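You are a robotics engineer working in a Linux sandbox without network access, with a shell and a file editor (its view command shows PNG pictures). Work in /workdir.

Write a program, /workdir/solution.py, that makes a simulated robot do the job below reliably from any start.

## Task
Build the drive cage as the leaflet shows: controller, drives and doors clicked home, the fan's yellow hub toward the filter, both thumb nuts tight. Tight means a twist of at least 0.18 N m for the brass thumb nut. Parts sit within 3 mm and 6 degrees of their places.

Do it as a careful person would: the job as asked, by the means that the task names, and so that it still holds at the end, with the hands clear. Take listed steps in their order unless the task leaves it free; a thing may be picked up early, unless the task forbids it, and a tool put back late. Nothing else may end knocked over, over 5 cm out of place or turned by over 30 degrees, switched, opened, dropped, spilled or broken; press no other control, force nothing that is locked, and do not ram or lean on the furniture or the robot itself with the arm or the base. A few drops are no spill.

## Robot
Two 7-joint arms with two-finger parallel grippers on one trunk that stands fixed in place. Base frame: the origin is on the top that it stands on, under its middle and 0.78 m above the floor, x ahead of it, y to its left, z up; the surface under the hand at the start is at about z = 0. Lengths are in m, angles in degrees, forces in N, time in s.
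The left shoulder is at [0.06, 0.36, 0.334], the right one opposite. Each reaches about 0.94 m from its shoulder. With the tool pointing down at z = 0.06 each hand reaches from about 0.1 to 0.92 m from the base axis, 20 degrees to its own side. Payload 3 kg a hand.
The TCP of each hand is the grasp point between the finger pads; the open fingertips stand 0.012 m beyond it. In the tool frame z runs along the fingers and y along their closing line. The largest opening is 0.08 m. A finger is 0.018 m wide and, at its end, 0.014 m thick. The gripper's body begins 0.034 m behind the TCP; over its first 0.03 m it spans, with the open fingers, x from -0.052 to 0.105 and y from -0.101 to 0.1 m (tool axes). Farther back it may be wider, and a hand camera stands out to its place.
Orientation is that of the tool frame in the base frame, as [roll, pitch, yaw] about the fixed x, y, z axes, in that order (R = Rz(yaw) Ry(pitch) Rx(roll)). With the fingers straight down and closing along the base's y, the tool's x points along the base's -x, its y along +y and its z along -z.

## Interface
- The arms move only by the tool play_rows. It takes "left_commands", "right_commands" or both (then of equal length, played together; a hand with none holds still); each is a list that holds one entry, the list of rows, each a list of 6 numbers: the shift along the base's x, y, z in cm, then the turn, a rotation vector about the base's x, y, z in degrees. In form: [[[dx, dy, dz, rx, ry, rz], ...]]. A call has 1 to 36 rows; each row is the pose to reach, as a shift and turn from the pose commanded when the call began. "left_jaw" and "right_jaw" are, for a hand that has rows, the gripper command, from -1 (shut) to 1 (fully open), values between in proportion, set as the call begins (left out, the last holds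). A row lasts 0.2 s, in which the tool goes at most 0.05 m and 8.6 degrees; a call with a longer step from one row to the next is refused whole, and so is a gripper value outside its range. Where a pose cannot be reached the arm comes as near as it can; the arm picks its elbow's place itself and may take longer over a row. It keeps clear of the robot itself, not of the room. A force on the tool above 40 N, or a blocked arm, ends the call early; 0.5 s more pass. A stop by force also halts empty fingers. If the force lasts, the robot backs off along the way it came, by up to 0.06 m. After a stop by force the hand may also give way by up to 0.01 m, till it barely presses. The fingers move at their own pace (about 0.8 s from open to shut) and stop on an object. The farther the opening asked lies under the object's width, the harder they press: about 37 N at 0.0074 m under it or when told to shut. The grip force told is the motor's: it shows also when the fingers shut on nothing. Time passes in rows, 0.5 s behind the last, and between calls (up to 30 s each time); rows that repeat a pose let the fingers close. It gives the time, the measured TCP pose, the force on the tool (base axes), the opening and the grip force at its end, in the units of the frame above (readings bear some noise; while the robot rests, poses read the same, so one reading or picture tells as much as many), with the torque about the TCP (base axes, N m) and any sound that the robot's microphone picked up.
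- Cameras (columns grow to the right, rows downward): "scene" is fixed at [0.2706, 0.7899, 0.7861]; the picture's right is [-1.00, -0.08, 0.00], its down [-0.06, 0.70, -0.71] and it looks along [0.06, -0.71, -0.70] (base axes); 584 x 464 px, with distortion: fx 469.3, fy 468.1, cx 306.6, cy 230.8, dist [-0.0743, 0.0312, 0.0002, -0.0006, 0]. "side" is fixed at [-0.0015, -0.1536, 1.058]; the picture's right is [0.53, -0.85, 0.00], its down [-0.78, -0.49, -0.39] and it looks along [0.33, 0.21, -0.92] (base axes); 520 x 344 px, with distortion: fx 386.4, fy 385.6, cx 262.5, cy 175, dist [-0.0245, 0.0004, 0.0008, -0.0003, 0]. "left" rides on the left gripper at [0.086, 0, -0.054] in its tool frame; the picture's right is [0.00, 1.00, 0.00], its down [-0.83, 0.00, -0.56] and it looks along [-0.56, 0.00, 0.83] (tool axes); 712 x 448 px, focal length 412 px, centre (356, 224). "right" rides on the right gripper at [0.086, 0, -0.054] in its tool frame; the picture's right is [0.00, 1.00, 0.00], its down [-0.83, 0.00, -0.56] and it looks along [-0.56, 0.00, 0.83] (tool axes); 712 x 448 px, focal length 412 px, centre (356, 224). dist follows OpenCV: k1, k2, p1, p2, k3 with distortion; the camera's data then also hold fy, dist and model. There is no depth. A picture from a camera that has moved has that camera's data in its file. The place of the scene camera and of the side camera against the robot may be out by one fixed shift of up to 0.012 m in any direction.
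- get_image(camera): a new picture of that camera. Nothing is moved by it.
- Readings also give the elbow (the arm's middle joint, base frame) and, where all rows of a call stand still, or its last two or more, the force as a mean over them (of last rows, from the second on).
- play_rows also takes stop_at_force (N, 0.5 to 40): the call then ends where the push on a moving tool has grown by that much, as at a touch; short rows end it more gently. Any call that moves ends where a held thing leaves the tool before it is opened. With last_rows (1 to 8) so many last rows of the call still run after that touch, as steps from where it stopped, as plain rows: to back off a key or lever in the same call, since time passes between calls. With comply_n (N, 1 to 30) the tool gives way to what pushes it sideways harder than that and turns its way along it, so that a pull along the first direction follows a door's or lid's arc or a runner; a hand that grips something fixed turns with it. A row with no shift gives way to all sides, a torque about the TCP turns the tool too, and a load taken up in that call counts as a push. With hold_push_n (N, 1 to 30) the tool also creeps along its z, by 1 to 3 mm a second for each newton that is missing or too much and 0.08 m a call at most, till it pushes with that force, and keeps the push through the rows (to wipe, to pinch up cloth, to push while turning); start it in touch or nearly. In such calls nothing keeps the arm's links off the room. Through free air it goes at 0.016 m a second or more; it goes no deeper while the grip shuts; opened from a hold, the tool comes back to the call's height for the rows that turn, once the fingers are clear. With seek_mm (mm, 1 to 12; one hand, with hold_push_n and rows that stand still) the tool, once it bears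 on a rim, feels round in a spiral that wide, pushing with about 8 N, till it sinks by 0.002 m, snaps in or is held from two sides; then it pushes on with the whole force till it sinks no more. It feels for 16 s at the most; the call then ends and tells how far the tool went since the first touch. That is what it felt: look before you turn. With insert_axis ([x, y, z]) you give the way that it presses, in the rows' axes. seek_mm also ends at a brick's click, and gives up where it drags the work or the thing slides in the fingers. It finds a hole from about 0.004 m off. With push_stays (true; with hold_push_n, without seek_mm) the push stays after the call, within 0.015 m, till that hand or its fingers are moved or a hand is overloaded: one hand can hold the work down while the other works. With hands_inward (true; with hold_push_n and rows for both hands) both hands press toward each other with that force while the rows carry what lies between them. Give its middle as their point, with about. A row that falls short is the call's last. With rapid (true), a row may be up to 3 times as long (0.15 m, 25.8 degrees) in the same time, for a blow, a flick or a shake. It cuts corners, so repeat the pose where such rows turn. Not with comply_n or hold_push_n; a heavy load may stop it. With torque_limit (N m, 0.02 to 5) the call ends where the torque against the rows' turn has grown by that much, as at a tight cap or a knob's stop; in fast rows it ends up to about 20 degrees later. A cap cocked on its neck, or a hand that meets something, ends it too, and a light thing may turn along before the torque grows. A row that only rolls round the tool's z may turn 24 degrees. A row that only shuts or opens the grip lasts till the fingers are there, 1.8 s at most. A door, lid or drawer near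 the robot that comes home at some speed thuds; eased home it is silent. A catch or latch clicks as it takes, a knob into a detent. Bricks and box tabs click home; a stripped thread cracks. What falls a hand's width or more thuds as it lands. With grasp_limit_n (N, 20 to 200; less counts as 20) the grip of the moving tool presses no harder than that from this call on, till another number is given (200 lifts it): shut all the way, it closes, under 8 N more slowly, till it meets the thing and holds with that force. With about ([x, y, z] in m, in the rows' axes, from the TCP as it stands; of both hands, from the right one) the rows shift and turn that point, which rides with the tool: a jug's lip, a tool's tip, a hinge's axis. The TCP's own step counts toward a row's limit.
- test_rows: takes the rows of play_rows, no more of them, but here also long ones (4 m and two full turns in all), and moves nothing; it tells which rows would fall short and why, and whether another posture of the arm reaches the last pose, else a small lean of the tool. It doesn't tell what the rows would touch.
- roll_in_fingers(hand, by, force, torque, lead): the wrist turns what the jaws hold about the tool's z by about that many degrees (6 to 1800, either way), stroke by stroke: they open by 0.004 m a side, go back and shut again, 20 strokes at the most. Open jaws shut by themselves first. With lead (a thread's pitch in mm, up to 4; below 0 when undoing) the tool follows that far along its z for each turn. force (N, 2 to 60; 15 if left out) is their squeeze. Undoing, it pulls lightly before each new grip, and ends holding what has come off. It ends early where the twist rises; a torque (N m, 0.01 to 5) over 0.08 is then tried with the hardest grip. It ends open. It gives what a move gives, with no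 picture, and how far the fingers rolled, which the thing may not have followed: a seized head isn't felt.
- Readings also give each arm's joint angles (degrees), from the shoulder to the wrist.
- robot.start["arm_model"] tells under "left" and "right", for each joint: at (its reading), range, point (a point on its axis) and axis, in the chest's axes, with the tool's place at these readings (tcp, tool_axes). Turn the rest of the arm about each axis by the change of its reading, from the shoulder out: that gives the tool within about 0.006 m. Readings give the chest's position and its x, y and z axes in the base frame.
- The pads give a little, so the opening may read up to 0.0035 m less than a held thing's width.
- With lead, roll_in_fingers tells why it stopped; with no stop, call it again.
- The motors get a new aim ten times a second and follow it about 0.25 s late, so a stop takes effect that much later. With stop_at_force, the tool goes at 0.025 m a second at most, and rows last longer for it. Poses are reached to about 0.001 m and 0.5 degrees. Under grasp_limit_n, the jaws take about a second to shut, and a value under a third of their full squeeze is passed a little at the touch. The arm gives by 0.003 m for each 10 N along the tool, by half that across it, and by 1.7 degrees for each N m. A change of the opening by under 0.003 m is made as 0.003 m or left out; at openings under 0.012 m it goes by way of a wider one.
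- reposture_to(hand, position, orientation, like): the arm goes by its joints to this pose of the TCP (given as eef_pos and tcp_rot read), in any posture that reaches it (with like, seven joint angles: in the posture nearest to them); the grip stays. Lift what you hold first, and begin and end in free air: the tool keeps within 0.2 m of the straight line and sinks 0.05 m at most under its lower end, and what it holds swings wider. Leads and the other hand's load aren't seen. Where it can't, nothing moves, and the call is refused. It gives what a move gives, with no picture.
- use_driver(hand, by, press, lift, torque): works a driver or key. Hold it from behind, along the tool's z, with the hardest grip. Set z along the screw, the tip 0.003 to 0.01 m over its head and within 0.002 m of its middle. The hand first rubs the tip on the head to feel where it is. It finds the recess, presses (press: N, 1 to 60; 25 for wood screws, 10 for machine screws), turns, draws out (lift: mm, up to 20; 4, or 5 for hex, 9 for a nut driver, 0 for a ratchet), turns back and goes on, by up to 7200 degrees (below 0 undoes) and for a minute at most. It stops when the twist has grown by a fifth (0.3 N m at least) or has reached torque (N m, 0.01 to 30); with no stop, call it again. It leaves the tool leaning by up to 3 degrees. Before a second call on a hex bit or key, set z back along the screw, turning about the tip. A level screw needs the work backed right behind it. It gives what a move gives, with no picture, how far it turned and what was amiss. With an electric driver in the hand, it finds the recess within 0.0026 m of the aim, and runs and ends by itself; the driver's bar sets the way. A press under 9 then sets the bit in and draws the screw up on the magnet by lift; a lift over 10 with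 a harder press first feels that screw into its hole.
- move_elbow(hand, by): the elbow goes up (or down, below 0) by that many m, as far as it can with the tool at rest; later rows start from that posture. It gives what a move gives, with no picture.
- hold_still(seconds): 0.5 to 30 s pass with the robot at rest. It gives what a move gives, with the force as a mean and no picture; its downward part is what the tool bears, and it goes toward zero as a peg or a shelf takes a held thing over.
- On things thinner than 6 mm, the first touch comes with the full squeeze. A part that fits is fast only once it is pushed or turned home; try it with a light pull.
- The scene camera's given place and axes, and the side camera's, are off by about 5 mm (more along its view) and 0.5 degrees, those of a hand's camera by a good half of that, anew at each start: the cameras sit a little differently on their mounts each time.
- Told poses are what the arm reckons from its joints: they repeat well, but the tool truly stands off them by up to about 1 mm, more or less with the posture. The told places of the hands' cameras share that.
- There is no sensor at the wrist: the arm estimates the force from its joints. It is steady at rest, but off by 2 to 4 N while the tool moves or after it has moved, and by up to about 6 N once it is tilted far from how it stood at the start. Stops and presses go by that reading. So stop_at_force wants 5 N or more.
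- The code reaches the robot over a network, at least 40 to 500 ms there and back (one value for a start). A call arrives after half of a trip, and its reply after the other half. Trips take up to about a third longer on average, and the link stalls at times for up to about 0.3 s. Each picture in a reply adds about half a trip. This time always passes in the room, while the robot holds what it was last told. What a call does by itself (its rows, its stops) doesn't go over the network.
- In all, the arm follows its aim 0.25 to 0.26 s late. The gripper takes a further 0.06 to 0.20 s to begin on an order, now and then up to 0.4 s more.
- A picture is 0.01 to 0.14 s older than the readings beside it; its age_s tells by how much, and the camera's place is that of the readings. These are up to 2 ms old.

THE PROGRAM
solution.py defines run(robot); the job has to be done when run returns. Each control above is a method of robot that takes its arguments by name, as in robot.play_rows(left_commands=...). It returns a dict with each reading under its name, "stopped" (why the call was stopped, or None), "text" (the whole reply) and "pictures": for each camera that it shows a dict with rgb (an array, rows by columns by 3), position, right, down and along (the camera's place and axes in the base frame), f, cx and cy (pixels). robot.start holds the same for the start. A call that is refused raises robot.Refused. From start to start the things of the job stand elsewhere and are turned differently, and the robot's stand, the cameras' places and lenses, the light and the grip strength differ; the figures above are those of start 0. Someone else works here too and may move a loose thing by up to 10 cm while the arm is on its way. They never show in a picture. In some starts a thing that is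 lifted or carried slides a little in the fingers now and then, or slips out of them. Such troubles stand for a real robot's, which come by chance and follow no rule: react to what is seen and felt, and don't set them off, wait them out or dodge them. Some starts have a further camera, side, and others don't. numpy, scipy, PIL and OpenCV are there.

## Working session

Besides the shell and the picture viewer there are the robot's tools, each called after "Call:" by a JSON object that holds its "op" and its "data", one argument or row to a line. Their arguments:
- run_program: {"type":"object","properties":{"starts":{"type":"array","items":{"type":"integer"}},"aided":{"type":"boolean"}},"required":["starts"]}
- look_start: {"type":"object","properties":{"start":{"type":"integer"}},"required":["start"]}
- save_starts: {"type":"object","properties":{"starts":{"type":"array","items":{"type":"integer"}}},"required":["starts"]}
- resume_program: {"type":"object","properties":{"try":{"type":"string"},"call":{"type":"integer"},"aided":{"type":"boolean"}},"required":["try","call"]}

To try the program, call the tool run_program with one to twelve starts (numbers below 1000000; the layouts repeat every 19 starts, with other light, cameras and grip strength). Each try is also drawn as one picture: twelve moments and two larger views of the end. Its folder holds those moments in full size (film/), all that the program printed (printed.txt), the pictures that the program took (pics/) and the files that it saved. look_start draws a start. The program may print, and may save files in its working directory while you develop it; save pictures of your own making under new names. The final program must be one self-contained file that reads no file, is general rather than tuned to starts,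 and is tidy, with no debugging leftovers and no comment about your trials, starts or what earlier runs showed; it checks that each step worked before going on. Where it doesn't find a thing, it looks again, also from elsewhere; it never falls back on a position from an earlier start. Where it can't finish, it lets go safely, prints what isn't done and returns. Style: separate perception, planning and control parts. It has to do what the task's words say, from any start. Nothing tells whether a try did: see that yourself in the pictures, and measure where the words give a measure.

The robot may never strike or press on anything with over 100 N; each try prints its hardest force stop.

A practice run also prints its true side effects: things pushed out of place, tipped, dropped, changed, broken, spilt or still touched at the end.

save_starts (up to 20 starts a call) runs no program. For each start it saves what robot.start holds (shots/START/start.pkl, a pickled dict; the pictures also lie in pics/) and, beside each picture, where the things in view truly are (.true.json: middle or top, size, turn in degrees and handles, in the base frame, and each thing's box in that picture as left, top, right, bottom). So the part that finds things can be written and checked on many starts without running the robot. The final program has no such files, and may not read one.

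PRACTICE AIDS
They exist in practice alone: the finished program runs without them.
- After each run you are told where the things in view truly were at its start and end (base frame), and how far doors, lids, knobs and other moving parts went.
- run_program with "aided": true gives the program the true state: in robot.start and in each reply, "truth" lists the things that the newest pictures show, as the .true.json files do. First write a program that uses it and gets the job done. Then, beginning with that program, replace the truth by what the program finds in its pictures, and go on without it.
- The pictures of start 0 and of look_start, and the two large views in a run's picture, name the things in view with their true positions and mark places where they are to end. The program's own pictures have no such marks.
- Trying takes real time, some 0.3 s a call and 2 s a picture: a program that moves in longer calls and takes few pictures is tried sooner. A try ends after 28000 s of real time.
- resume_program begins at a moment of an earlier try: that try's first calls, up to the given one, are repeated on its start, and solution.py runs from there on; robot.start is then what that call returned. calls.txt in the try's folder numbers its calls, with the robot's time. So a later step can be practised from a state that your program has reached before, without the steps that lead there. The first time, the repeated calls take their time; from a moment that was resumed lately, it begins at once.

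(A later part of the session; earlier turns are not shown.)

```bash
cd /workdir; cat src/k_job.py
```

```text
# --- The job.

SURVEY = ((0.36, 0.37, 5), (0.17, 0.13, -15), (0.36, 0.12, 0), (0.56, 0.15, 18))  # x, y to the arm's side, pitch
SEARCH_ORDER = ("bar", "door", "controller", "filter", "drive", "fan", "nut")  # the easiest to tell first
TOUCH, PUSHES = 12.0, (20.0, 27.0, 33.0)  # newtons: a stop at a touch, and pushes that click a part home
ATTEMPTS = 10
SEATED = 0.0022  # a part that is seen less than this over its seat is in it


class Surveyor:
    """Points the hand cameras at the table to find the parts."""

    def __init__(self, scene, vision, planner, motion):
        self.scene, self.vision, self.planner, self.motion = scene, vision, planner, motion

    def snap(self, arm):
        picture = self.motion.snap(arm)
        if arm.hand in self.vision.greys:
            picture.balance(self.vision.greys[arm.hand])
        return picture

    def look(self, target, views, arms=None, without=()):
        """A list with the picture from the first view that an empty hand can take; empty if there is none."""
        for arm in arms or sorted(self.motion.arms, key=lambda a: -a.side * target[1]):
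            ways = self.planner.viewings(arm, np.array(target), views, self.scene.solid_room(without))
            if not arm.load and self.motion.reach_any(ways):
                return [self.snap(arm)]
        return []

    def survey(self, needed):
        """Finds the cage and the parts, and calibrates the cameras."""
        scene, vision, pictures = self.scene, self.vision, []
        for arm in self.motion.arms:
            own = [picture for x, y, pitch in SURVEY for picture in self.look(
                (x, y * arm.side, 0), [(d, yaw, pitch) for yaw, d in grid((0, 20, -20), (0.5, 0.55))], [arm])]
            vision.learn_camera(arm.hand, arm.mount, own)
            pictures += own
        scans = vision.scans(pictures)
        for kind in ("cage", "leaflet"):
            vision.discover(scans, kind, 1)
        if not scene.of_kind("cage"):
            self.search("cage", (0.35, 0.0))
        scene.extent = table_extent(scans, scene.cage.pose[:2, 3], scene.extent)
        log("extent", np.array(scene.extent))  #D
        middle = carry(scene.cage.pose, (0, 0, 0.1))
        around = [picture for arm, yaw in grid(self.motion.arms, (-75, 0, 75, 150)) for picture in self.look(
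            middle, [(d, arm.side * yaw + more, 20) for more, d in grid((0, -15, 15), (0.3, 0.35))], [arm], [scene.cage])]
        vision.calibrate(around)
        pictures += around
        scans = vision.scans(pictures)
        for kind in SEARCH_ORDER:
            vision.discover(scans, kind, needed.count(kind))
        scene.surveyed = True
        del scans
        for thing in scene.parts():
            vision.polish(thing, pictures)
        log_scene(self)  #D
        for thing in sorted(scene.parts(), key=lambda t: t.merit):
            if thing.merit < 0.55:
                self.inspect(thing)
        for kind in SEARCH_ORDER:
            for _ in range(needed.count(kind) - len(scene.of_kind(kind))):
                likely = scene.of_kind(kind) or scene.of_kind("drive" if kind in ("controller", "filter") else "bar")
                self.search(kind, (likely or [scene.cage])[0].pose[:2, 3])
        vision.find_rests(pictures)
        log_scene(self)  #D

    def close_views(self, target, without, distances=(0.28, 0.36)):
        """Pictures of a point from two sides."""
        return [picture for yaws in ((-40, -70, -10, -100), (40, 70, 100, 10)) for picture in self.look(
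            target, [(d, yaw, pitch) for pitch, d, yaw in itertools.product((25, 10, -10), distances, yaws)], without=without)]

    def inspect(self, thing):
        """Looks closely at a loose thing. Where it isn't there, it is struck from the scene."""
        pictures = self.close_views(carry(thing.pose, thing.shape.centre), [thing])
        if pictures and not self.vision.track(thing, pictures):
            self.scene.things.remove(thing)
        return thing in self.scene.things

    def settle_facing(self, thing):
        """Looks at a plate's face to tell which way it is turned."""
        target, normal = carry(thing.pose, thing.shape.centre), heading(thing.pose)
        for side in (180, 0):
            pictures = self.look(target, [(d, (normal + side + more + 180) % 360 - 180, pitch) for pitch, more, d in
                                          itertools.product((35, 22), (0, 25, -25, 45, -45), (0.26, 0.34))], without=[thing])
            if pictures and self.vision.faces_right_way(thing, pictures):
                thing.facing_known = True
                return
        raise Trouble(f"can't tell which way the {thing.kind} faces")

    def cage_views(self, place):
        """Yields growing lists of pictures of a place: from where the hands are, then from more sides."""
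        pictures = [self.snap(arm) for arm in self.motion.arms if not arm.load]
        yield pictures
        target = carry(self.scene.cage.pose, [*place.pose[:2, 3], RIM * MM])
        for yaws in ((-60, -90, -30), (60, 90, 30), (0, 180)):
            pictures = pictures + self.look(target, [(d, yaw, pitch) for pitch, d, yaw in itertools.product(
                (25, 10), (0.24, 0.3), yaws)], without=self.scene.things)
            yield pictures[-3:]

    def height_over_seat(self, thing):
        """How far over its seat a part is seen. Where it isn't seen in its place at all, it counts as lost."""
        for pictures in self.cage_views(thing.place):
            rise = self.vision.rise_in_place(thing, pictures)
            if rise is not None:
                log_truth(thing)  #D
                return rise
        self.scene.lose(thing)
        raise Trouble("it isn't in its place")

    def find_again(self, lost, places):
        """Finds a lost part: in a free place that it may have fallen into, or else on the table."""
        cage = self.scene.cage
        for place in places:
            seat = Thing(lost.kind, cage.pose @ place.pose)
            if (place.kind == lost.kind != "nut" and not self.scene.occupant(place)
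                    and np.linalg.norm((seat.pose - lost.pose)[:2, 3]) < 0.04):
                seat.place = place
                if any(self.vision.rise_in_place(seat, pictures) is not None
                       for pictures in itertools.islice(self.cage_views(place), 2)):
                    self.scene.things.append(seat)
                    break
        else:
            self.search(lost.kind, lost.pose[:2, 3])
        self.scene.lost.remove(lost)

    def search_views(self, near):
        """Yields lists of pictures of the table, from a point outward."""
        yield self.close_views((*near, 0.02), self.scene.things, (0.36, 0.44))
        (low, far), (right, left) = self.scene.extent
        spots = grid(np.linspace(max(low, 0.08), far - 0.2, 3), np.linspace(right + 0.12, left - 0.12, 4))
        for yaws, spot in grid(((0, 30, -30), (90, -90, 60, -60)), sorted(spots, key=lambda s: np.linalg.norm(s - near))):
            yield self.look((*spot, 0.0), [(d, yaw, pitch) for pitch, d, yaw in itertools.product(
                (5, 25, -15), (0.4, 0.5), yaws)], without=self.scene.things)

    def search(self, kind, near):
        """Looks over the table until one more thing of a kind is found."""
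        for pictures in filter(None, self.search_views(np.array(near))):
            for thing in self.vision.discover(self.vision.scans(pictures), kind, 1):
                log("found", kind, thing.merit, thing.pose)  #D
                if kind == "cage" or len(pictures) > 1 and self.vision.track(thing, pictures) or self.inspect(thing):
                    return thing
        raise Trouble(f"the {kind} can't be found")


class Handler:
    """Picks parts up and sets them down."""

    def __init__(self, scene, vision, planner, motion, surveyor):
        self.scene, self.vision, self.planner, self.motion, self.surveyor = scene, vision, planner, motion, surveyor
        self.last_arm = None

    def pick(self, thing, grasp, way):
        """Takes a part, following it in the hand's pictures. Returns early where it has to be planned anew."""
        arm, motion, planned = way.arm, self.motion, thing.pose
        log("pick", thing.kind, arm.hand, thing.pose, "hold", grasp.hold, grasp.opening)  #D
        thing.tries.append((arm, grasp.family))
        motion.set_fingers(arm, grasp.opening)
        motion.reach(way)
        pictures = []
        for back in (0.055, 0.015):
            pictures.append(self.surveyor.snap(arm))
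            if not self.vision.track(thing, pictures) and not self.vision.track(thing, pictures[-1:]):
                self.scene.lose(thing)
                raise Trouble("it isn't where it was")
            log_truth(thing)  #D
            grasp = self.planner.grasp_again(arm, thing, grasp, planned)
            if grasp is None:
                return motion.rise(arm)
            if not motion.move(arm, thing.pose @ grasp.hold @ shift(z=-back), step=0.02, opening=grasp.opening,
                               guard=TOUCH + 3):
                raise Trouble("the hand met something")
        if not motion.move(arm, arm.aim @ shift(z=0.015), step=0.005, guard=TOUCH):
            raise Trouble("the fingers met something")
        motion.move(arm, arm.aim, opening=0.0)
        log(" grip", arm.gap / MM, grasp.width / MM, arm.force)  #D
        if not arm.grips(grasp):
            motion.move(arm, arm.aim, opening=grasp.opening)
            raise Trouble("the fingers didn't close on it")
        arm.take(thing, grasp)
        self.last_arm = arm
        if not motion.move(arm, shift(z=0.025) @ arm.aim, step=0.005, guard=TOUCH + 6):
            self.release(arm)
            raise Trouble("it doesn't come up freely")
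        thing.tries = []
        motion.move(arm, raised(arm.aim, arm.gear()), step=0.03)

    def measure(self, arm, observer=None):
        """Finds out how the held part sits in the fingers."""
        thing = arm.load
        pictures = [self.surveyor.snap(a) for a in (arm, observer) if a]
        sights = [self.vision.anchored(p, [thing]) if observer else self.vision.sight(p, [thing]) for p in pictures]
        fit = self.vision.held_pose(thing, arm.tool, sights)
        log(" held", fit.support, fit.count, inverse(thing.pose) @ fit.pose)  #D
        if fit.support < 0.4 or not arm.grips(arm.grasp):
            thing.doubts += 1
            raise Trouble("it can't be made out in the fingers")
        thing.pose = fit.pose
        arm.take(thing, arm.grasp)
        log_truth(thing)  #D

    def set_down(self, arm, place):
        """Lays the held part on the table, so that it can be taken in a better way."""
        thing, motion = arm.load, self.motion
        self.measure(arm)
        plan = next(filter(None, (self.planner.setting_down(arm, thing, arm.grasp, place, aim) for aim in AIMS)), None)
        if plan is None:
            return self.put_away(arm)
        pose, way = plan
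        log("set down", pose)  #D
        motion.reach(way)
        if not motion.move(arm, shift(z=0.015) @ way.poses[1], step=0.02, guard=TOUCH):
            thing.doubts += 1
            raise Trouble("it met something on the way down")
        motion.move(arm, way.poses[1], step=0.005, guard=TOUCH)
        self.release(arm)
        thing.pose = pose
        motion.move(arm, way.poses[2], step=0.02)

    def put_away(self, arm):
        """Lowers what the fingers hold, however it sits in them, until it touches the table, and lets go."""
        thing, motion = arm.load, self.motion
        way = motion.reach_any(self.planner.lowerings(arm, thing))
        if way is None:
            raise Trouble("there is no room to set it down")
        log("put away", way.poses[1])  #D
        motion.move(arm, way.poses[1], step=0.005, guard=TOUCH)
        arm.load = arm.grasp = None
        self.scene.lose(thing)
        motion.move(arm, arm.aim, opening=min(0.08, arm.gap + 0.03))
        motion.move(arm, way.poses[0], step=0.02)

    def release(self, arm):
        opening = released(arm.grasp)
        if not arm.grips(arm.grasp):
            raise Trouble("it has slid in the fingers")
        arm.load = arm.grasp = None
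        self.motion.move(arm, arm.aim, opening=opening)

    def recover(self):
        """Notes what has left the fingers, brings both hands up into free air, and gets rid of a doubtful hold."""
        for arm in self.motion.arms:
            if arm.load and arm.gap < EMPTY_GAP:
                self.scene.lose(arm.load)
                arm.load = arm.grasp = None
            self.motion.rise(arm)
        for arm in self.motion.arms:
            if arm.load and (arm.load.doubts > 1 or not arm.grips(arm.grasp)):
                self.put_away(arm)


class Job:
    """Takes the parts to their places one after the other."""

    def __init__(self, robot):
        self.scene, self.arms = Scene(), [Arm(hand, robot.start) for hand in HANDS]
        self.vision, self.planner = Vision(self.scene), Planner(self.scene, self.arms)
        self.motion = Motion(robot, self.arms, self.planner)
        self.surveyor = Surveyor(self.scene, self.vision, self.planner, self.motion)
        self.handler = Handler(self.scene, self.vision, self.planner, self.motion, self.surveyor)
        self.places, self.done, self.clicks_before = leaflet_places(), 0, 0

    def build(self):
        if not self.scene.surveyed:
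            self.surveyor.survey([place.kind for place in self.places])
        for place in self.places[self.done:]:
            self.fill(place)
            self.done += 1

    def fill(self, place):
        """Gets a part into a place and home, trying anew after each trouble."""
        for attempt in range(ATTEMPTS):
            try:
                log("=== fill", place.kind, place.pose[0, 3] / MM)  #D
                if attempt:
                    self.handler.recover()
                for _ in range(12):
                    if self.scene.occupant(place):
                        return self.seat(self.scene.occupant(place))
                    self.advance(place)
                raise Trouble("no hand gets a good hold of it")
            except Trouble as trouble:
                log("TROUBLE", trouble)  #D
                print(f"{place.kind}: {trouble}")
        raise Trouble(f"the {place.kind} doesn't go into its place")

    def advance(self, place):
        """Takes the next step toward filling a place."""
        arm = next((arm for arm in self.arms if arm.load), None)
        loose = [thing for thing in self.scene.of_kind(place.kind) if thing.place is None]
        if arm and self.planner.placing(arm, place.kind, arm.grasp, place):
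            self.insert(arm, place)
        elif arm:
            self.handler.set_down(arm, place)
        elif self.scene.lost:
            self.surveyor.find_again(self.scene.lost[0], self.places[self.done:])
        elif place.kind in ("controller", "fan") and not loose[0].facing_known:
            self.surveyor.settle_facing(loose[0])
        else:
            self.handler.pick(*self.planner.next_pick(loose, place, self.handler.last_arm))

    def insert(self, arm, place):
        """Lines the held part up over its place, lowers it into the cage and lets go."""
        thing, motion, handler = arm.load, self.motion, self.handler
        motion.reach(way := self.planner.placing(arm, place.kind, arm.grasp, place))
        view = motion.reach_any(self.planner.observings(way, place), may_disturb=False)
        observer = view and view.arm
        log(" observer", observer and observer.tool)  #D
        seated = self.scene.cage.pose @ place.pose @ way.symmetry
        hover = shift(z=place.entry + HOVER) @ seated
        handler.measure(arm, observer)
        way = self.planner.placing(arm, place.kind, arm.grasp, place, [way.symmetry])
        if way is None:
            return
        if not motion.move(arm, way.poses[0], guard=TOUCH + 6) or not motion.move(arm, way.poses[1], step=0.015, guard=TOUCH):
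            thing.doubts += 1
            raise Trouble("it met something over the cage")
        for _ in range(3):
            handler.measure(arm, observer)
            miss = np.linalg.norm(carry(thing.pose, thing.shape.corners) - carry(hover, thing.shape.corners), axis=1).max()
            log(" miss", miss / MM, inverse(hover) @ thing.pose)  #D
            rise = self.planner.lowest_rise(arm, arm.grasp, place, seated)
            if rise is None or miss > 0.02:
                return motion.rise(arm)
            motion.move(arm, hover @ arm.grasp.hold, step=0.012, guard=TOUCH)
            if miss < 2.5 * MM:
                break
        self.clicks_before = motion.clicks
        motion.move(arm, shift(z=rise + (MM if place.clicks else 0)) @ seated @ arm.grasp.hold, step=0.005, guard=TOUCH)
        height = thing.pose[2, 3] - seated[2, 3]
        log(" lowered", height / MM, rise / MM, arm.force)  #D
        if height > rise + 3 * MM:
            thing.doubts += 1
            raise Trouble("it caught on the way in")
        if place.kind == "nut":
            return self.start_nut(arm, place)
        handler.release(arm)
        thing.pose, thing.place = seated, place
        motion.move(arm, shift(z=0.02) @ arm.aim, step=0.01)
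        motion.move(arm, raised(arm.aim, arm.gear()))

    def seat(self, thing):
        """Gets a part that is in its place all the way home; one that won't go there is to be taken out again."""
        place = thing.place
        for attempt in range(4):
            rise = self.surveyor.height_over_seat(thing)
            clicked = self.motion.clicks > self.clicks_before or attempt > 1
            if rise < SEATED and (clicked or not place.clicks) and (thing.kind != "nut" or thing.tight):
                return
            if thing.kind == "nut":
                self.tighten(thing, rise)
            elif attempt < 3 and self.press(thing, rise) and rise < SEATED:
                return
        if thing.kind != "nut":
            thing.pose, thing.place = shift(z=rise) @ thing.pose, None
        raise Trouble("it doesn't go home")

    def press(self, thing, rise):
        """Presses on a part with the shut fingertips. Returns whether it clicked."""
        motion = self.motion
        way = self.planner.pressing(thing, rise, self.handler.last_arm)
        if way is None:
            raise Trouble("no hand can press it")
        arm, (above, touch, home) = way.arm, way.poses
        motion.reach(way)
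        motion.set_fingers(arm, 0.0)
        motion.move(arm, shift(z=0.006) @ touch, step=0.01, guard=TOUCH)
        for push in PUSHES if thing.place.clicks else (TOUCH,):
            if motion.clicks == self.clicks_before or not thing.place.clicks:
                motion.move(arm, shift(z=-0.016) @ home, step=0.001, guard=push)
                log(" pressed", push, (arm.tool[2, 3] - home[2, 3]) / MM, arm.force, motion.clicks - self.clicks_before)  #D
                motion.move(arm, shift(z=0.005) @ arm.aim)
        motion.move(arm, shift(z=0.02) @ touch, step=0.02)
        motion.move(arm, above)
        return motion.clicks > self.clicks_before

    def start_nut(self, arm, place):
        """Turns the held nut onto the thread of its stud."""
        thing, motion = arm.load, self.motion
        if not arm.grips(arm.grasp):
            raise Trouble("it has left the fingers")
        arm.load = arm.grasp = None
        thing.pose, thing.place = self.scene.cage.pose @ place.pose, place
        motion.screw(arm, 540)
        motion.move(arm, shift(z=0.03) @ arm.aim, step=0.01, opening=NUT_OPENING)
        motion.move(arm, raised(arm.aim, arm.gear()))

    def tighten(self, thing, rise):
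        """Runs a started nut down until its twist rises."""
        motion = self.motion
        way = self.planner.screwing(thing, rise, self.handler.last_arm)
        if way is None:
            raise Trouble("no hand can turn it")
        arm = way.arm
        motion.reach(way)
        motion.set_fingers(arm, NUT_OPENING)
        if not motion.move(arm, way.poses[1], step=0.01, guard=TOUCH):
            raise Trouble("the fingers met something")
        thing.tight = motion.screw(arm, np.clip(360 * (rise / MM / NUT_LEAD + 1.5), 540, 1800))
        log_nut(self, arm, thing)  #D
        motion.move(arm, arm.aim, opening=NUT_OPENING)
        motion.move(arm, shift(z=0.03) @ arm.aim, step=0.01)
        motion.move(arm, raised(arm.aim, arm.gear()))

    def finish(self):
        """Sets down what is still held, and takes both hands clear."""
        for _ in range(3):
            try:
                self.handler.recover()
                for arm in self.arms:
                    if arm.load:
                        self.handler.put_away(arm)
                for arm in self.arms:
                    self.motion.reach_any(self.planner.parkings(arm, NO_BOXES))
                return
            except Trouble as trouble:
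                print(f"Clearing up: {trouble}")


def run(robot):
    job = Job(robot)
    log_begin(job, robot)  #D
    try:
        job.build()
        print("The drive cage is built.")
    except Trouble as trouble:
        print(f"Stopped: {trouble}")
        print("Not done:", ", ".join(place.kind for place in job.places[job.done:]))
    job.finish()
```

```bash
cd /workdir; cat dev/debug.py dev/x_survey.py dev/build.py dev/ed.py dev/lg.sh dev/rs.sh; cat dev/lib.py
```

```text
import pickle, time, os, glob, traceback
import warnings; warnings.filterwarnings("ignore", message="Gimbal")
np.set_printoptions(precision=2, suppress=True, linewidth=170)
DEV = dict(t=0.0, truth=[], log=open('log.txt', 'w'), rec=open('record.pkl', 'wb'), n=0, t0=time.time())
TRUE_NAMES = {'controller': 'controller board', 'drive': 'slim drive', 'fan': 'cage fan', 'filter': 'dust filter', 'door': 'bay door', 'bar': 'lock bar', 'nut': 'brass thumb nut'}
def fmt(v):
    if isinstance(v, np.ndarray) and v.shape == (4, 4):
        return "<%s|%s>" % (" ".join("%.1f" % x for x in v[:3, 3] * 1e3), " ".join("%.1f" % x for x in Rotation.from_matrix(v[:3, :3]).as_euler('xyz', degrees=True)))
    return "%.2f" % v if isinstance(v, (float, np.floating)) else str(v)
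def log(*a):
    print("[%.0f %.0f]" % (DEV['t'], time.time() - DEV['t0']), *map(fmt, a), file=DEV['log'], flush=True)
def dev_state():
    j = DEV['job']; th = j.scene.things
    def g(x): return None if x is None else dict(x.__dict__)
    return dict(t=DEV['t'], things=[(t.kind, t.pose, t.merit, None if t.place is None else j.places.index(t.place), {k: v for k, v in t.__dict__.items() if isinstance(v, (bool, int, float)) and k != 'merit'}) for t in th],
                extent=j.scene.extent, surveyed=j.scene.surveyed, mounts=j.vision.mounts, greys=j.vision.greys, done=j.done, clicks=j.motion.clicks,
                job={k: v for k, v in j.__dict__.items() if isinstance(v, (bool, int, float, dict)) }, lost=[(t.kind, t.pose) for t in j.scene.lost],
                arms=[dict(aim=a.aim, tool=a.tool, q=a.q, gap=a.gap, mount=a.mount, load=th.index(a.load) if a.load in th else None, grasp=g(a.grasp)) for a in j.arms])
def dev_restore(j, s, readings=False):
    j.scene.things = []
    for kind, pose, merit, place, more in s['things']:
        t = Thing(kind, pose, merit); t.place = None if place is None else j.places[place]; t.__dict__.update(more); j.scene.things.append(t)
    j.scene.extent, j.scene.surveyed, j.vision.mounts, j.vision.greys, j.done, j.motion.clicks = s['extent'], s['surveyed'], s['mounts'], s['greys'], s['done'], s['clicks']
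    j.__dict__.update(s['job']); j.scene.lost = [Thing(*t) for t in s.get('lost', [])]
    for a, d in zip(j.arms, s['arms']):
        a.aim, a.mount = d['aim'], d['mount']
        if readings: a.tool, a.q, a.gap = d['tool'], d['q'], d['gap']
        if d['load'] is not None:
            a.load = j.scene.things[d['load']]; a.grasp = Grasp(None, 0, 0); a.grasp.__dict__.update(d['grasp'])
def dev_records(folder):
    out = []
    with open(folder + '/record.pkl', 'rb') as f:
        while True:
            try: out.append(pickle.load(f))
            except (EOFError, pickle.UnpicklingError): return out
def log_before():
    pickle.dump(('state', dev_state()), DEV['rec']); DEV['rec'].flush()
def log_reply(control, reply):
    DEV['t'] = reply['t']; DEV['reply'] = reply
    head = reply['text'][:reply['text'].index('t: ')].strip()
    extra = {k: v for k, v in reply.items() if k not in DEV['keys'] and k != 'truth' and 'joints allow' not in k and 'mean force' not in k and 'stopped in' not in k and 'stops so far' not in k and 'stopped (' not in k}
    if head or extra or reply['stopped']:
        log('   !', control, (head or reply['stopped'] or '').replace("; the commanded pose now lies on the row's line, as far along as the tool got", ' (line)').replace('the force on the tool changed by as much as was asked', 'FORCE'), extra or '', *[a.force for a in DEV['job'].arms])
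def log_picture(reply, picture):
    data = reply['pictures'][picture.hand]; DEV['truth'] = reply.get('truth', []); DEV['n'] += 1
    small = {k: v for k, v in data.items() if k != 'rgb'}; small['png'] = cv2.imencode('.png', np.asarray(data['rgb'], np.uint8))[1]
    picture.n = DEV['n']; log('    pic', DEV['n'], picture.hand)
    pickle.dump(('picture', DEV['n'], small, picture.hand, picture.tool, picture.gap, picture.robot, DEV['truth'], dev_state()), DEV['rec']); DEV['rec'].flush()
    DEV.setdefault('seen', []).append(DEV['truth'])
def nearest_truth(thing, truth):
    c = [t for t in truth if t['name'] == TRUE_NAMES.get(thing.kind)]
    if not c: return ''
    t = min(c, key=lambda t: np.linalg.norm(np.array(t['centre']) - thing.pose[:3, 3]))
    return "err %s yaw %s tilt %s" % (np.round((thing.pose[:3, 3] - t['centre']) * 1e3, 1), t['yaw'], t['tilt'])
def log_truth(thing):
    if DEV['truth']: log('      truth', thing.kind, nearest_truth(thing, DEV['truth']))
def log_nut(job, arm, thing): pass
def log_scene(s):
    truth = [t for ts in DEV.get('seen', []) for t in ts]
    for t in s.scene.things: log('   ', t.kind, t.merit, t.pose, nearest_truth(t, truth))
def log_begin(job, robot):
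    DEV['job'] = job; DEV['keys'] = set(robot.start) | {'arm_model'}; DEV['t'] = robot.start['t']
    if robot.start['t'] > 0.01:
        states = [r[1] for r in dev_records('/workdir/runs/' + open('/workdir/dev/resume.txt').read().strip()) if r[0] == 'state']
        s = min(states, key=lambda s: abs(s['t'] - robot.start['t'])); log('resumed at', s['t'], robot.start['t'])
        dev_restore(job, s)
real_run = run
def run(robot):
    if robot.start['t'] > 0.01:
        first = pickle.load(open('/workdir/runs/' + open('/workdir/dev/resume.txt').read().strip() + '/start.pkl', 'rb'))
        robot.start['arm_model'] = first['arm_model']; robot.start['pictures'] = first['pictures']
    pickle.dump({k: v for k, v in robot.start.items()}, open('start.pkl', 'wb'))
    try: real_run(robot)
    except SystemExit: log_before()
    except Exception: log(traceback.format_exc()); print(traceback.format_exc()[-900:])
    print('real time %.0f s, robot %.0f s, %d pictures' % (time.time() - DEV['t0'], DEV['t'], DEV['n']))
def leaflet_none(self):
    self.surveyor.survey([place.kind for place in self.places]); raise SystemExit
Job.build = leaflet_none
import glob,sys,re
# usage: build.py [final] [extra files appended]
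s=''.join(open(f).read() for f in sorted(glob.glob('/workdir/src/*.py')))
if 'final' in sys.argv: s=''.join(l for l in s.splitlines(True) if not l.rstrip().endswith('#D'))
else: s+=''.join('\n\n'+open(f).read() for f in ['/workdir/dev/debug.py']+sys.argv[1:])
compile(s,'solution.py','exec'); open('/workdir/solution.py','w').write(s); print(len(s.splitlines()),'lines')
import glob
def _find(f,a):
    if '/' in f: return f
    hits=[x for x in sorted(glob.glob('/workdir/src/*.py')) if a in open(x).read()]
    own=[x for x in hits if x.split('/')[-1].startswith(f)]
    assert own or len(hits)==1,(f,a,hits)
    return (own or hits)[0]
def sub(f,a,b,n=1):
    f=_find(f,a); s=open(f).read(); assert a in s,(f,a); open(f,'w').write(s.replace(a,b,n))
def between(f,a,b,new):
    f=_find(f,a); s=open(f).read(); i=s.index(a); j=s.index(b,i+1) if b else len(s); open(f,'w').write(s[:i]+new+s[j:])
#!/bin/bash
# lg.sh RUN [from-time] [to-time]: condensed log
grep -v -E "    pic| swing|anchor" /workdir/runs/$1*/log.txt | awk -v a=${2:-0} -v b=${3:-99999} '{t=substr($1,2)+0; if($1 !~ /^\[/ || (t>=a && t<=b)) print}' | cut -c1-${W:-170}
#!/bin/bash
# rs.sh RUN TIME: prepare a resume; prints the calls near that time
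d=$(basename /workdir/runs/$1*); echo $d > /workdir/dev/resume.txt; python3 /workdir/dev/build.py $3; echo $d; awk -v t=$2 '$2>t-3 && $2<t+3' /workdir/runs/$d/calls.txt
import glob, pickle, json, sys, os, time, tempfile
for _f in sorted(glob.glob('/workdir/src/*.py')): exec(compile(open(_f).read(), _f, 'exec'), globals())
_cwd=os.getcwd(); os.chdir(tempfile.mkdtemp()); exec(compile(open('/workdir/dev/debug.py').read(),'debug','exec'),globals()); os.chdir(_cwd)
DEV['log']=sys.stdout
def log_before(): pass
class Still:
    class Refused(Exception): pass
    def __init__(s,start): s.start=start
def folder(run): return sorted(glob.glob('/workdir/runs/%s*'%run))[0]
_R={}
def records(run):
    if run not in _R: _R[run]=dev_records(folder(run))
    return _R[run]
def job_at(run,t=None,n=None):
    """the Job as it was at robot time t, or when picture n was taken"""
    R=records(run); j=Job(Still(pickle.load(open(folder(run)+'/start.pkl','rb')))); DEV['job']=j
    s=[r for r in R if r[0]=='picture' and r[1]==n][0][-1] if n else min([r[1] for r in R if r[0]=='state'][::-1],key=lambda s:abs(s['t']-t))
    dev_restore(j,s,True); return j
def picture(run,n,greys=None):
    R=records(run); _,_,d,hand,tool,gap,robot,truth,s=[r for r in R if r[0]=='picture' and r[1]==n][0]
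    o=s['arms'][1-HANDS.index(hand)]; d=dict(d,rgb=cv2.imdecode(d['png'],1))
    p=Picture(d,hand,tool,gap,[(fingers_shape(gap),tool),(fingers_shape(o['gap']),o['tool']),(PALM_SHAPE,o['tool'])],robot); p.truth=truth; p.n=n
    if greys is None: greys=[r for r in R if r[0]=='picture'][-1][-1]['greys']
    if greys: p.balance(greys[hand])
    return p
def upright(im): return cv2.rotate(im,cv2.ROTATE_180)
def to8(rgb,gamma=1.4): return np.ascontiguousarray((255*np.clip(rgb/255,0,1)**(1/gamma)).astype(np.uint8)[...,::-1])
def plain(p,s=.7):
    im=cv2.resize(upright(to8(p.rgb)),None,fx=s,fy=s,interpolation=cv2.INTER_AREA); cv2.putText(im,'%d %s'%(p.n,p.hand),(4,14),0,.45,(0,255,255)); return im
def show(outlines,poses,s=2,crop=True,pad=20):
    o=outlines[0]; im=cv2.resize(to8(o.sight.picture.rgb,1.5),None,fx=s,fy=s,interpolation=cv2.INTER_CUBIC); al=[]
    for o,T in zip(outlines,poses):
        px=o.pixels(T); m=o.matched(T); al.append(px)
        for u,g in zip((px+.5)*s-.5,m): cv2.circle(im,tuple(np.round(u*8).astype(int)),8,(0,255,255) if g else (255,0,255),-1,cv2.LINE_AA,3)
    al=np.vstack(al)
    if crop and len(al):
        lo=np.maximum((al.min(0)-pad)*s,0).astype(int); hi=((al.max(0)+pad)*s).astype(int); im=im[lo[1]:hi[1],lo[0]:hi[0]]
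    return upright(im)
def crop(p,sight,point,half=60,s=3):
    u=p.project(carry(inverse(sight.camera),point)); x,y=np.clip(u,half,p.size-half).astype(int)
    im=upright(cv2.resize(to8(p.rgb[y-half:y+half,x-half:x+half],1.5),None,fx=s,fy=s,interpolation=cv2.INTER_CUBIC)); cv2.putText(im,'%d %s'%(p.n,p.hand),(4,14),0,.45,(0,255,255)); return im
def sheet(ims,out='/workdir/v/a.png',width=1500):
    rows=[];cur=[];w=0
    for i in ims:
        if w+i.shape[1]>width and cur: rows.append(cur);cur=[];w=0
        cur.append(i[:,:width]);w+=i.shape[1]
    rows.append(cur); R=[]; width=max(sum(i.shape[1] for i in r) for r in rows)
    for r in rows:
        H=max(i.shape[0] for i in r); x=np.hstack([cv2.copyMakeBorder(i,0,H-i.shape[0],0,0,0) for i in r]); R.append(cv2.copyMakeBorder(x,0,0,0,width-x.shape[1],0))
    if os.path.exists(out): os.remove(out)
    cv2.imwrite(out,np.vstack(R))
def draw_boxes(im,B,proj,col=(0,255,255)):
    sg=np.array(list(itertools.product((-1,1),repeat=3)))
    for c,A,h in zip(B.centres,B.axes,B.halves):
        X=c+(sg*h)@A.T
        for i in range(8):
            for j in range(i):
                if np.abs(sg[i]-sg[j]).sum()==2:
                    u,ok=proj(X[i]+np.linspace(0,1,8)[:,None]*(X[j]-X[i])); u=u[ok]
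                    if len(u)>1: cv2.polylines(im,[np.round(u).astype(np.int32)],False,col,1,cv2.LINE_AA)
def ortho_sheet(sc,things,res=.0025):
    x,y=np.meshgrid(np.arange(.9,-.08,-res),np.arange(.8,-.7,-res),indexing='ij'); X=np.stack([x,y,0*x],-1); im=np.zeros(x.shape+(3,),np.uint8); best=np.full(x.shape,9.)
    for s in sc:
        p=s.sight.picture; l=carry(s.to_camera,X); px=p.project(l); at,seen=s.read(X); ok=p.shows(px)&(s.reach[at]>0); d=np.linalg.norm(X[...,:2]-s.sight.camera[:2,3],axis=-1); m=ok&(d<best); best[m]=d[m]
        im[m]=np.clip(p.rgb[at][m]*1.3,0,255)[:,::-1]
    for t in things:
        c=carry(t.pose,t.shape.corners); u=np.c_[(.8-c[:,1])/res,(.9-c[:,0])/res].astype(np.int32); cv2.polylines(im,[cv2.convexHull(u)],True,(255,0,255),1); cv2.putText(im,'%s%.2f'%(t.kind[:2],t.merit),tuple(int(w) for w in u.min(0)),0,.38,(0,255,255))
    return im

def match_truth(things,truth):
    out=[]; seen=[]
    for t in truth:
        if t['name'] in TRUE_NAMES.values() and not any(o['name']==t['name'] and np.allclose(o['centre'],t['centre'],atol=.003) for o in seen): seen.append(t)
    left=list(seen)
    for th in things:
        if th.kind not in TRUE_NAMES: continue
        c=[t for t in left if t['name']==TRUE_NAMES[th.kind] and np.linalg.norm(th.pose[:3,3]-t['centre'])<.008]
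        if c: left.remove(c[0]); out.append('%s%.2f'%(th.kind[:2],th.merit))
        else: out.append('FALSE-%s%.2f(%d,%d,%d|%d)'%(th.kind,th.merit,*(th.pose[:3,3]*1e3),tilt_of(th.pose)))
    return ' '.join(out+['MISS-%s(%d,%d,%d|%d)'%(t['name'].split()[-1],*(np.array(t['centre'])*1e3),t['tilt']) for t in left])
def survey_state(run):
    """job after calibration, with the survey's pictures"""
    R=records(run); P=[r for r in R if r[0]=='picture']
    lines=open(folder(run)+'/log.txt').read().split('mount left')[0]; n=lines.count('    pic ')
    j=job_at(run,n=n); ps=[picture(run,i+1,j.vision.greys) for i in range(n)]
    for a in j.arms:
        own=[p for p in ps[:8] if p.hand==a.hand][:4]
        j.vision.told[a.hand]=a.mount; f=j.vision.fingers[a.hand]=copy.copy(own[0]); f.rgb=np.mean([p.rgb for p in own],axis=0)
    k=lines.split('extent')[0].count('    pic ')
    j.vision.calibrate(ps[k:]); _R.clear()
    return j,ps
```

```bash
cd /workdir; python3 dev/build.py dev/x_survey.py; free -m
```

```text
2460 lines
               total        used        free      shared  buff/cache   available
Mem:            3984         316        3449          13         438        3668
Swap:              0           0           0
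```

Call:
{"op": "run_program", "data": {
  "starts": [11,12,13,14,15,16],
  "aided": true
}}

```text
start 11: the program ran to its end; ended at 102 s after 43 calls; force stops 0; side effects: none; picture: runs/025_start11/film.png
truly, at the start (base frame, m): cage fan middle [0.144, -0.193, 0.043], turned -122.0 degrees; dust filter middle [0.227, 0.45, 0.072], turned -55.0 degrees; lock bar middle [0.4, -0.148, 0.019], turned -87.0 degrees; slim drive middle [0.316, 0.322, 0.058], turned -55.0 degrees; slim drive middle [0.299, 0.346, 0.058], turned -55.0 degrees; slim drive middle [0.282, 0.371, 0.058], turned -55.0 degrees; slim drive middle [0.265, 0.395, 0.058], turned -55.0 degrees; bay door middle [0.452, 0.162, 0.011], turned 92.0 degrees; bay door middle [0.508, -0.27, 0.011], turned -28.0 degrees; bay door middle [0.107, -0.095, 0.011], turned 14.0 degrees; bay door middle [0.546, -0.038, 0.011], turned 22.0 degrees; brass thumb nut middle [0.477, -0.028, 0.007], turned 27.0 degrees; brass thumb nut middle [0.272, -0.323, 0.007], turned -36.0 degrees; controller board middle [0.248, 0.42, 0.063], turned -55.0 degrees; drive cage leaflet middle [0.665, 0.265, 0.133], turned -80.0 degrees; lock bar rest middle [0.38, -0.149, 0.008], turned -87.0 degrees
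truly, at the end (base frame, m): cage fan middle [0.144, -0.193, 0.043], turned -122.0 degrees; dust filter middle [0.227, 0.45, 0.072], turned -55.0 degrees; lock bar middle [0.4, -0.148, 0.019], turned -87.0 degrees; slim drive middle [0.316, 0.322, 0.058], turned -55.0 degrees; slim drive middle [0.299, 0.346, 0.058], turned -55.0 degrees; slim drive middle [0.282, 0.371, 0.058], turned -55.0 degrees; slim drive middle [0.265, 0.395, 0.058], turned -55.0 degrees; bay door middle [0.452, 0.162, 0.011], turned 92.0 degrees; bay door middle [0.508, -0.27, 0.011], turned -28.0 degrees; bay door middle [0.107, -0.095, 0.011], turned 14.0 degrees; bay door middle [0.546, -0.038, 0.011], turned 22.0 degrees; brass thumb nut middle [0.477, -0.028, 0.007], turned 27.0 degrees; brass thumb nut middle [0.272, -0.323, 0.007], turned -36.0 degrees; controller board middle [0.248, 0.42, 0.063], turned -55.0 degrees; drive cage frame middle [0.34, 0.13, 0.083], turned -90.0 degrees; drive rest middle [0.272, 0.386, 0.014], turned -55.0 degrees
real time 169 s, robot 102 s, 20 pictures

start 12: the program ran to its end; ended at 48 s after 31 calls; force stops 0; side effects: none; picture: runs/025_start12/film.png
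truly, at the start (base frame, m): cage fan middle [0.265, -0.228, 0.043], turned -90.0 degrees; dust filter middle [0.354, 0.468, 0.072], turned -125.0 degrees; lock bar middle [0.41, -0.155, 0.019], turned -90.0 degrees; slim drive middle [0.265, 0.339, 0.058], turned -125.0 degrees; slim drive middle [0.282, 0.364, 0.058], turned -125.0 degrees; slim drive middle [0.299, 0.389, 0.058], turned -125.0 degrees; slim drive middle [0.316, 0.413, 0.058], turned -125.0 degrees; bay door middle [0.387, 0.074, 0.011], turned 14.0 degrees; bay door middle [0.307, -0.061, 0.02], turned 14.0 degrees; bay door middle [0.178, -0.143, 0.011], turned -10.0 degrees; bay door middle [0.463, -0.121, 0.011], turned -9.0 degrees; brass thumb nut middle [0.526, -0.205, 0.007], turned 146.0 degrees; brass thumb nut middle [0.368, -0.332, 0.007], turned -1.0 degrees; controller board middle [0.333, 0.437, 0.063], turned -125.0 degrees; drive cage leaflet middle [0.616, 0.115, 0.133], turned -90.0 degrees; lock bar rest middle [0.39, -0.155, 0.008], turned -90.0 degrees
truly, at the end (base frame, m): cage fan middle [0.265, -0.228, 0.043], turned -90.0 degrees; dust filter middle [0.354, 0.468, 0.072], turned -125.0 degrees; lock bar middle [0.41, -0.155, 0.019], turned -90.0 degrees; slim drive middle [0.265, 0.339, 0.058], turned -125.0 degrees; slim drive middle [0.282, 0.364, 0.058], turned -125.0 degrees; slim drive middle [0.299, 0.389, 0.058], turned -125.0 degrees; slim drive middle [0.316, 0.413, 0.058], turned -125.0 degrees; bay door middle [0.387, 0.074, 0.011], turned 14.0 degrees; bay door middle [0.307, -0.061, 0.02], turned 14.0 degrees; bay door middle [0.178, -0.143, 0.011], turned -10.0 degrees; bay door middle [0.463, -0.121, 0.011], turned -9.0 degrees; brass thumb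 nut middle [0.526, -0.205, 0.007], turned 146.0 degrees; brass thumb nut middle [0.368, -0.332, 0.007], turned -1.0 degrees; controller board middle [0.333, 0.437, 0.063], turned -125.0 degrees; drive cage frame middle [0.29, 0.13, 0.083], turned -90.0 degrees; drive cage leaflet middle [0.616, 0.115, 0.133], turned -90.0 degrees
real time 150 s, robot 48 s, 15 pictures

start 13: the program ran to its end; ended at 86 s after 38 calls; force stops 0; side effects: none; picture: runs/025_start13/film.png
truly, at the start (base frame, m): cage fan middle [0.193, -0.249, 0.043], turned -121.0 degrees; dust filter middle [0.333, 0.495, 0.072], turned -64.0 degrees; lock bar middle [0.469, -0.106, 0.019], turned -86.0 degrees; slim drive middle [0.402, 0.355, 0.058], turned -64.0 degrees; slim drive middle [0.389, 0.382, 0.058], turned -64.0 degrees; slim drive middle [0.375, 0.409, 0.058], turned -64.0 degrees; slim drive middle [0.362, 0.436, 0.058], turned -64.0 degrees; bay door middle [0.394, -0.265, 0.011], turned 159.0 degrees; bay door middle [0.428, 0.099, 0.011], turned -152.0 degrees; bay door middle [0.229, -0.005, 0.011], turned -54.0 degrees; bay door middle [0.331, -0.039, 0.013], turned -105.0 degrees; brass thumb nut middle [0.571, 0.013, 0.007], turned 13.0 degrees; brass thumb nut middle [0.558, -0.089, 0.007], turned 36.0 degrees; controller board middle [0.349, 0.463, 0.063], turned -64.0 degrees; drive cage leaflet middle [0.724, 0.079, 0.133], turned -90.0 degrees; lock bar rest middle [0.449, -0.108, 0.008], turned -86.0 degrees
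truly, at the end (base frame, m): cage fan middle [0.193, -0.249, 0.043], turned -121.0 degrees; dust filter middle [0.333, 0.495, 0.072], turned -64.0 degrees; lock bar middle [0.469, -0.106, 0.019], turned -86.0 degrees; slim drive middle [0.402, 0.355, 0.058], turned -64.0 degrees; slim drive middle [0.389, 0.382, 0.058], turned -64.0 degrees; slim drive middle [0.375, 0.409, 0.058], turned -64.0 degrees; slim drive middle [0.362, 0.436, 0.058], turned -64.0 degrees; bay door middle [0.394, -0.265, 0.011], turned 159.0 degrees; bay door middle [0.428, 0.099, 0.011], turned -152.0 degrees; bay door middle [0.229, -0.005, 0.011], turned -54.0 degrees; bay door middle [0.331, -0.039, 0.013], turned -105.0 degrees; brass thumb nut middle [0.571, 0.013, 0.007], turned 13.0 degrees; brass thumb nut middle [0.558, -0.089, 0.007], turned 36.0 degrees; controller board middle [0.349, 0.463, 0.063], turned -64.0 degrees; drive cage frame middle [0.34, 0.13, 0.083], turned -90.0 degrees; drive rest middle [0.368, 0.425, 0.014], turned -64.0 degrees
real time 165 s, robot 86 s, 18 pictures

start 14: the program ran to its end; ended at 54 s after 34 calls; force stops 0; side effects: none; picture: runs/025_start14/film.png
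truly, at the start (base frame, m): cage fan middle [0.176, -0.206, 0.043], turned -91.0 degrees; dust filter middle [0.261, 0.373, 0.072], turned -80.0 degrees; lock bar middle [0.349, -0.289, 0.019], turned -75.0 degrees; slim drive middle [0.288, 0.219, 0.058], turned -80.0 degrees; slim drive middle [0.283, 0.249, 0.058], turned -80.0 degrees; slim drive middle [0.277, 0.278, 0.058], turned -80.0 degrees; slim drive middle [0.272, 0.308, 0.058], turned -80.0 degrees; bay door middle [0.511, -0.247, 0.011], turned -126.0 degrees; bay door middle [0.046, -0.157, 0.011], turned -74.0 degrees; bay door middle [0.484, -0.159, 0.011], turned 96.0 degrees; bay door middle [0.467, 0.017, 0.011], turned -170.0 degrees; brass thumb nut middle [0.39, 0.001, 0.007], turned 21.0 degrees; brass thumb nut middle [0.467, -0.107, 0.007], turned 157.0 degrees; controller board middle [0.267, 0.337, 0.063], turned -80.0 degrees; drive cage leaflet middle [0.639, 0.115, 0.133], turned -94.0 degrees; lock bar rest middle [0.329, -0.294, 0.008], turned -75.0 degrees
truly, at the end (base frame, m): cage fan middle [0.176, -0.206, 0.043], turned -91.0 degrees; dust filter middle [0.261, 0.373, 0.072], turned -80.0 degrees; lock bar middle [0.349, -0.289, 0.019], turned -75.0 degrees; slim drive middle [0.288, 0.219, 0.058], turned -80.0 degrees; slim drive middle [0.283, 0.249, 0.058], turned -80.0 degrees; slim drive middle [0.277, 0.278, 0.058], turned -80.0 degrees; slim drive middle [0.272, 0.308, 0.058], turned -80.0 degrees; bay door middle [0.511, -0.247, 0.011], turned -126.0 degrees; bay door middle [0.046, -0.157, 0.011], turned -74.0 degrees; bay door middle [0.484, -0.159, 0.011], turned 96.0 degrees; bay door middle [0.467, 0.017, 0.011], turned -170.0 degrees; brass thumb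 nut middle [0.39, 0.001, 0.007], turned 21.0 degrees; brass thumb nut middle [0.467, -0.107, 0.007], turned 157.0 degrees; controller board middle [0.267, 0.337, 0.063], turned -80.0 degrees; drive cage frame middle [0.29, 0.03, 0.083], turned -90.0 degrees; bay door rest middle [0.177, -0.128, 0.01], turned -91.0 degrees
real time 154 s, robot 54 s, 16 pictures

start 15: the program ran to its end; ended at 53 s after 33 calls; force stops 0; side effects: none; picture: runs/025_start15/film.png
truly, at the start (base frame, m): cage fan middle [0.319, -0.315, 0.043], turned -89.0 degrees; dust filter middle [0.296, 0.427, 0.072], turned -115.0 degrees; lock bar middle [0.46, -0.205, 0.019], turned -90.0 degrees; slim drive middle [0.23, 0.285, 0.058], turned -115.0 degrees; slim drive middle [0.242, 0.312, 0.058], turned -115.0 degrees; slim drive middle [0.255, 0.34, 0.058], turned -115.0 degrees; slim drive middle [0.268, 0.367, 0.058], turned -115.0 degrees; bay door middle [0.541, 0.037, 0.011], turned -66.0 degrees; bay door middle [0.512, -0.022, 0.011], turned -88.0 degrees; bay door middle [0.229, -0.16, 0.011], turned 17.0 degrees; bay door middle [0.203, 0.117, 0.011], turned -7.0 degrees; brass thumb nut middle [0.541, -0.093, 0.007], turned 81.0 degrees; brass thumb nut middle [0.537, -0.223, 0.007], turned -149.0 degrees; controller board middle [0.28, 0.393, 0.063], turned -115.0 degrees; drive cage frame middle [0.34, 0.08, 0.083], turned -90.0 degrees; drive cage leaflet middle [0.711, 0.159, 0.133], turned -89.0 degrees
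truly, at the end (base frame, m): cage fan middle [0.319, -0.315, 0.043], turned -89.0 degrees; dust filter middle [0.296, 0.427, 0.072], turned -115.0 degrees; lock bar middle [0.46, -0.205, 0.019], turned -90.0 degrees; slim drive middle [0.23, 0.285, 0.058], turned -115.0 degrees; slim drive middle [0.242, 0.312, 0.058], turned -115.0 degrees; slim drive middle [0.255, 0.34, 0.058], turned -115.0 degrees; slim drive middle [0.268, 0.367, 0.058], turned -115.0 degrees; bay door middle [0.541, 0.037, 0.011], turned -66.0 degrees; bay door middle [0.512, -0.022, 0.011], turned -88.0 degrees; bay door middle [0.229, -0.16, 0.011], turned 17.0 degrees; bay door middle [0.203, 0.117, 0.011], turned -7.0 degrees; brass thumb nut middle [0.541, -0.093, 0.007], turned 81.0 degrees; brass thumb nut middle [0.537, -0.223, 0.007], turned -149.0 degrees; controller board middle [0.28, 0.393, 0.063], turned -115.0 degrees; drive cage frame middle [0.34, 0.08, 0.083], turned -90.0 degrees; drive cage leaflet middle [0.711, 0.159, 0.133], turned -89.0 degrees
real time 147 s, robot 52 s, 16 pictures

start 16: the program ran to its end; ended at 62 s after 34 calls; force stops 0; side effects: none; picture: runs/025_start16/film.png
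truly, at the start (base frame, m): cage fan middle [0.335, -0.348, 0.043], turned -85.0 degrees; dust filter middle [0.224, 0.407, 0.072], turned -78.0 degrees; lock bar middle [0.474, -0.221, 0.019], turned -87.0 degrees; slim drive middle [0.257, 0.255, 0.058], turned -78.0 degrees; slim drive middle [0.251, 0.284, 0.058], turned -78.0 degrees; slim drive middle [0.244, 0.313, 0.058], turned -78.0 degrees; slim drive middle [0.238, 0.343, 0.058], turned -78.0 degrees; bay door middle [0.458, -0.06, 0.011], turned -98.0 degrees; bay door middle [0.247, 0.0, 0.011], turned 161.0 degrees; bay door middle [0.273, -0.424, 0.011], turned -28.0 degrees; bay door middle [0.195, -0.137, 0.011], turned 83.0 degrees; brass thumb nut middle [0.434, -0.317, 0.015], turned -96.0 degrees; brass thumb nut middle [0.197, -0.08, 0.007], turned -37.0 degrees; controller board middle [0.232, 0.371, 0.063], turned -78.0 degrees; drive cage leaflet middle [0.712, 0.058, 0.133], turned -91.0 degrees; lock bar rest middle [0.454, -0.222, 0.008], turned -87.0 degrees
truly, at the end (base frame, m): cage fan middle [0.335, -0.348, 0.043], turned -85.0 degrees; dust filter middle [0.224, 0.407, 0.072], turned -78.0 degrees; lock bar middle [0.474, -0.221, 0.019], turned -87.0 degrees; slim drive middle [0.257, 0.255, 0.058], turned -78.0 degrees; slim drive middle [0.251, 0.284, 0.058], turned -78.0 degrees; slim drive middle [0.244, 0.313, 0.058], turned -78.0 degrees; slim drive middle [0.238, 0.343, 0.058], turned -78.0 degrees; bay door middle [0.458, -0.06, 0.011], turned -98.0 degrees; bay door middle [0.247, 0.0, 0.011], turned 161.0 degrees; bay door middle [0.273, -0.424, 0.011], turned -28.0 degrees; bay door middle [0.195, -0.137, 0.011], turned 83.0 degrees; brass thumb nut middle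 [0.434, -0.317, 0.015], turned -96.0 degrees; brass thumb nut middle [0.197, -0.08, 0.007], turned -37.0 degrees; controller board middle [0.232, 0.371, 0.063], turned -78.0 degrees; drive cage frame middle [0.34, 0.03, 0.083], turned -90.0 degrees; drive cage leaflet middle [0.712, 0.058, 0.133], turned -91.0 degrees
real time 155 s, robot 61 s, 16 pictures
```

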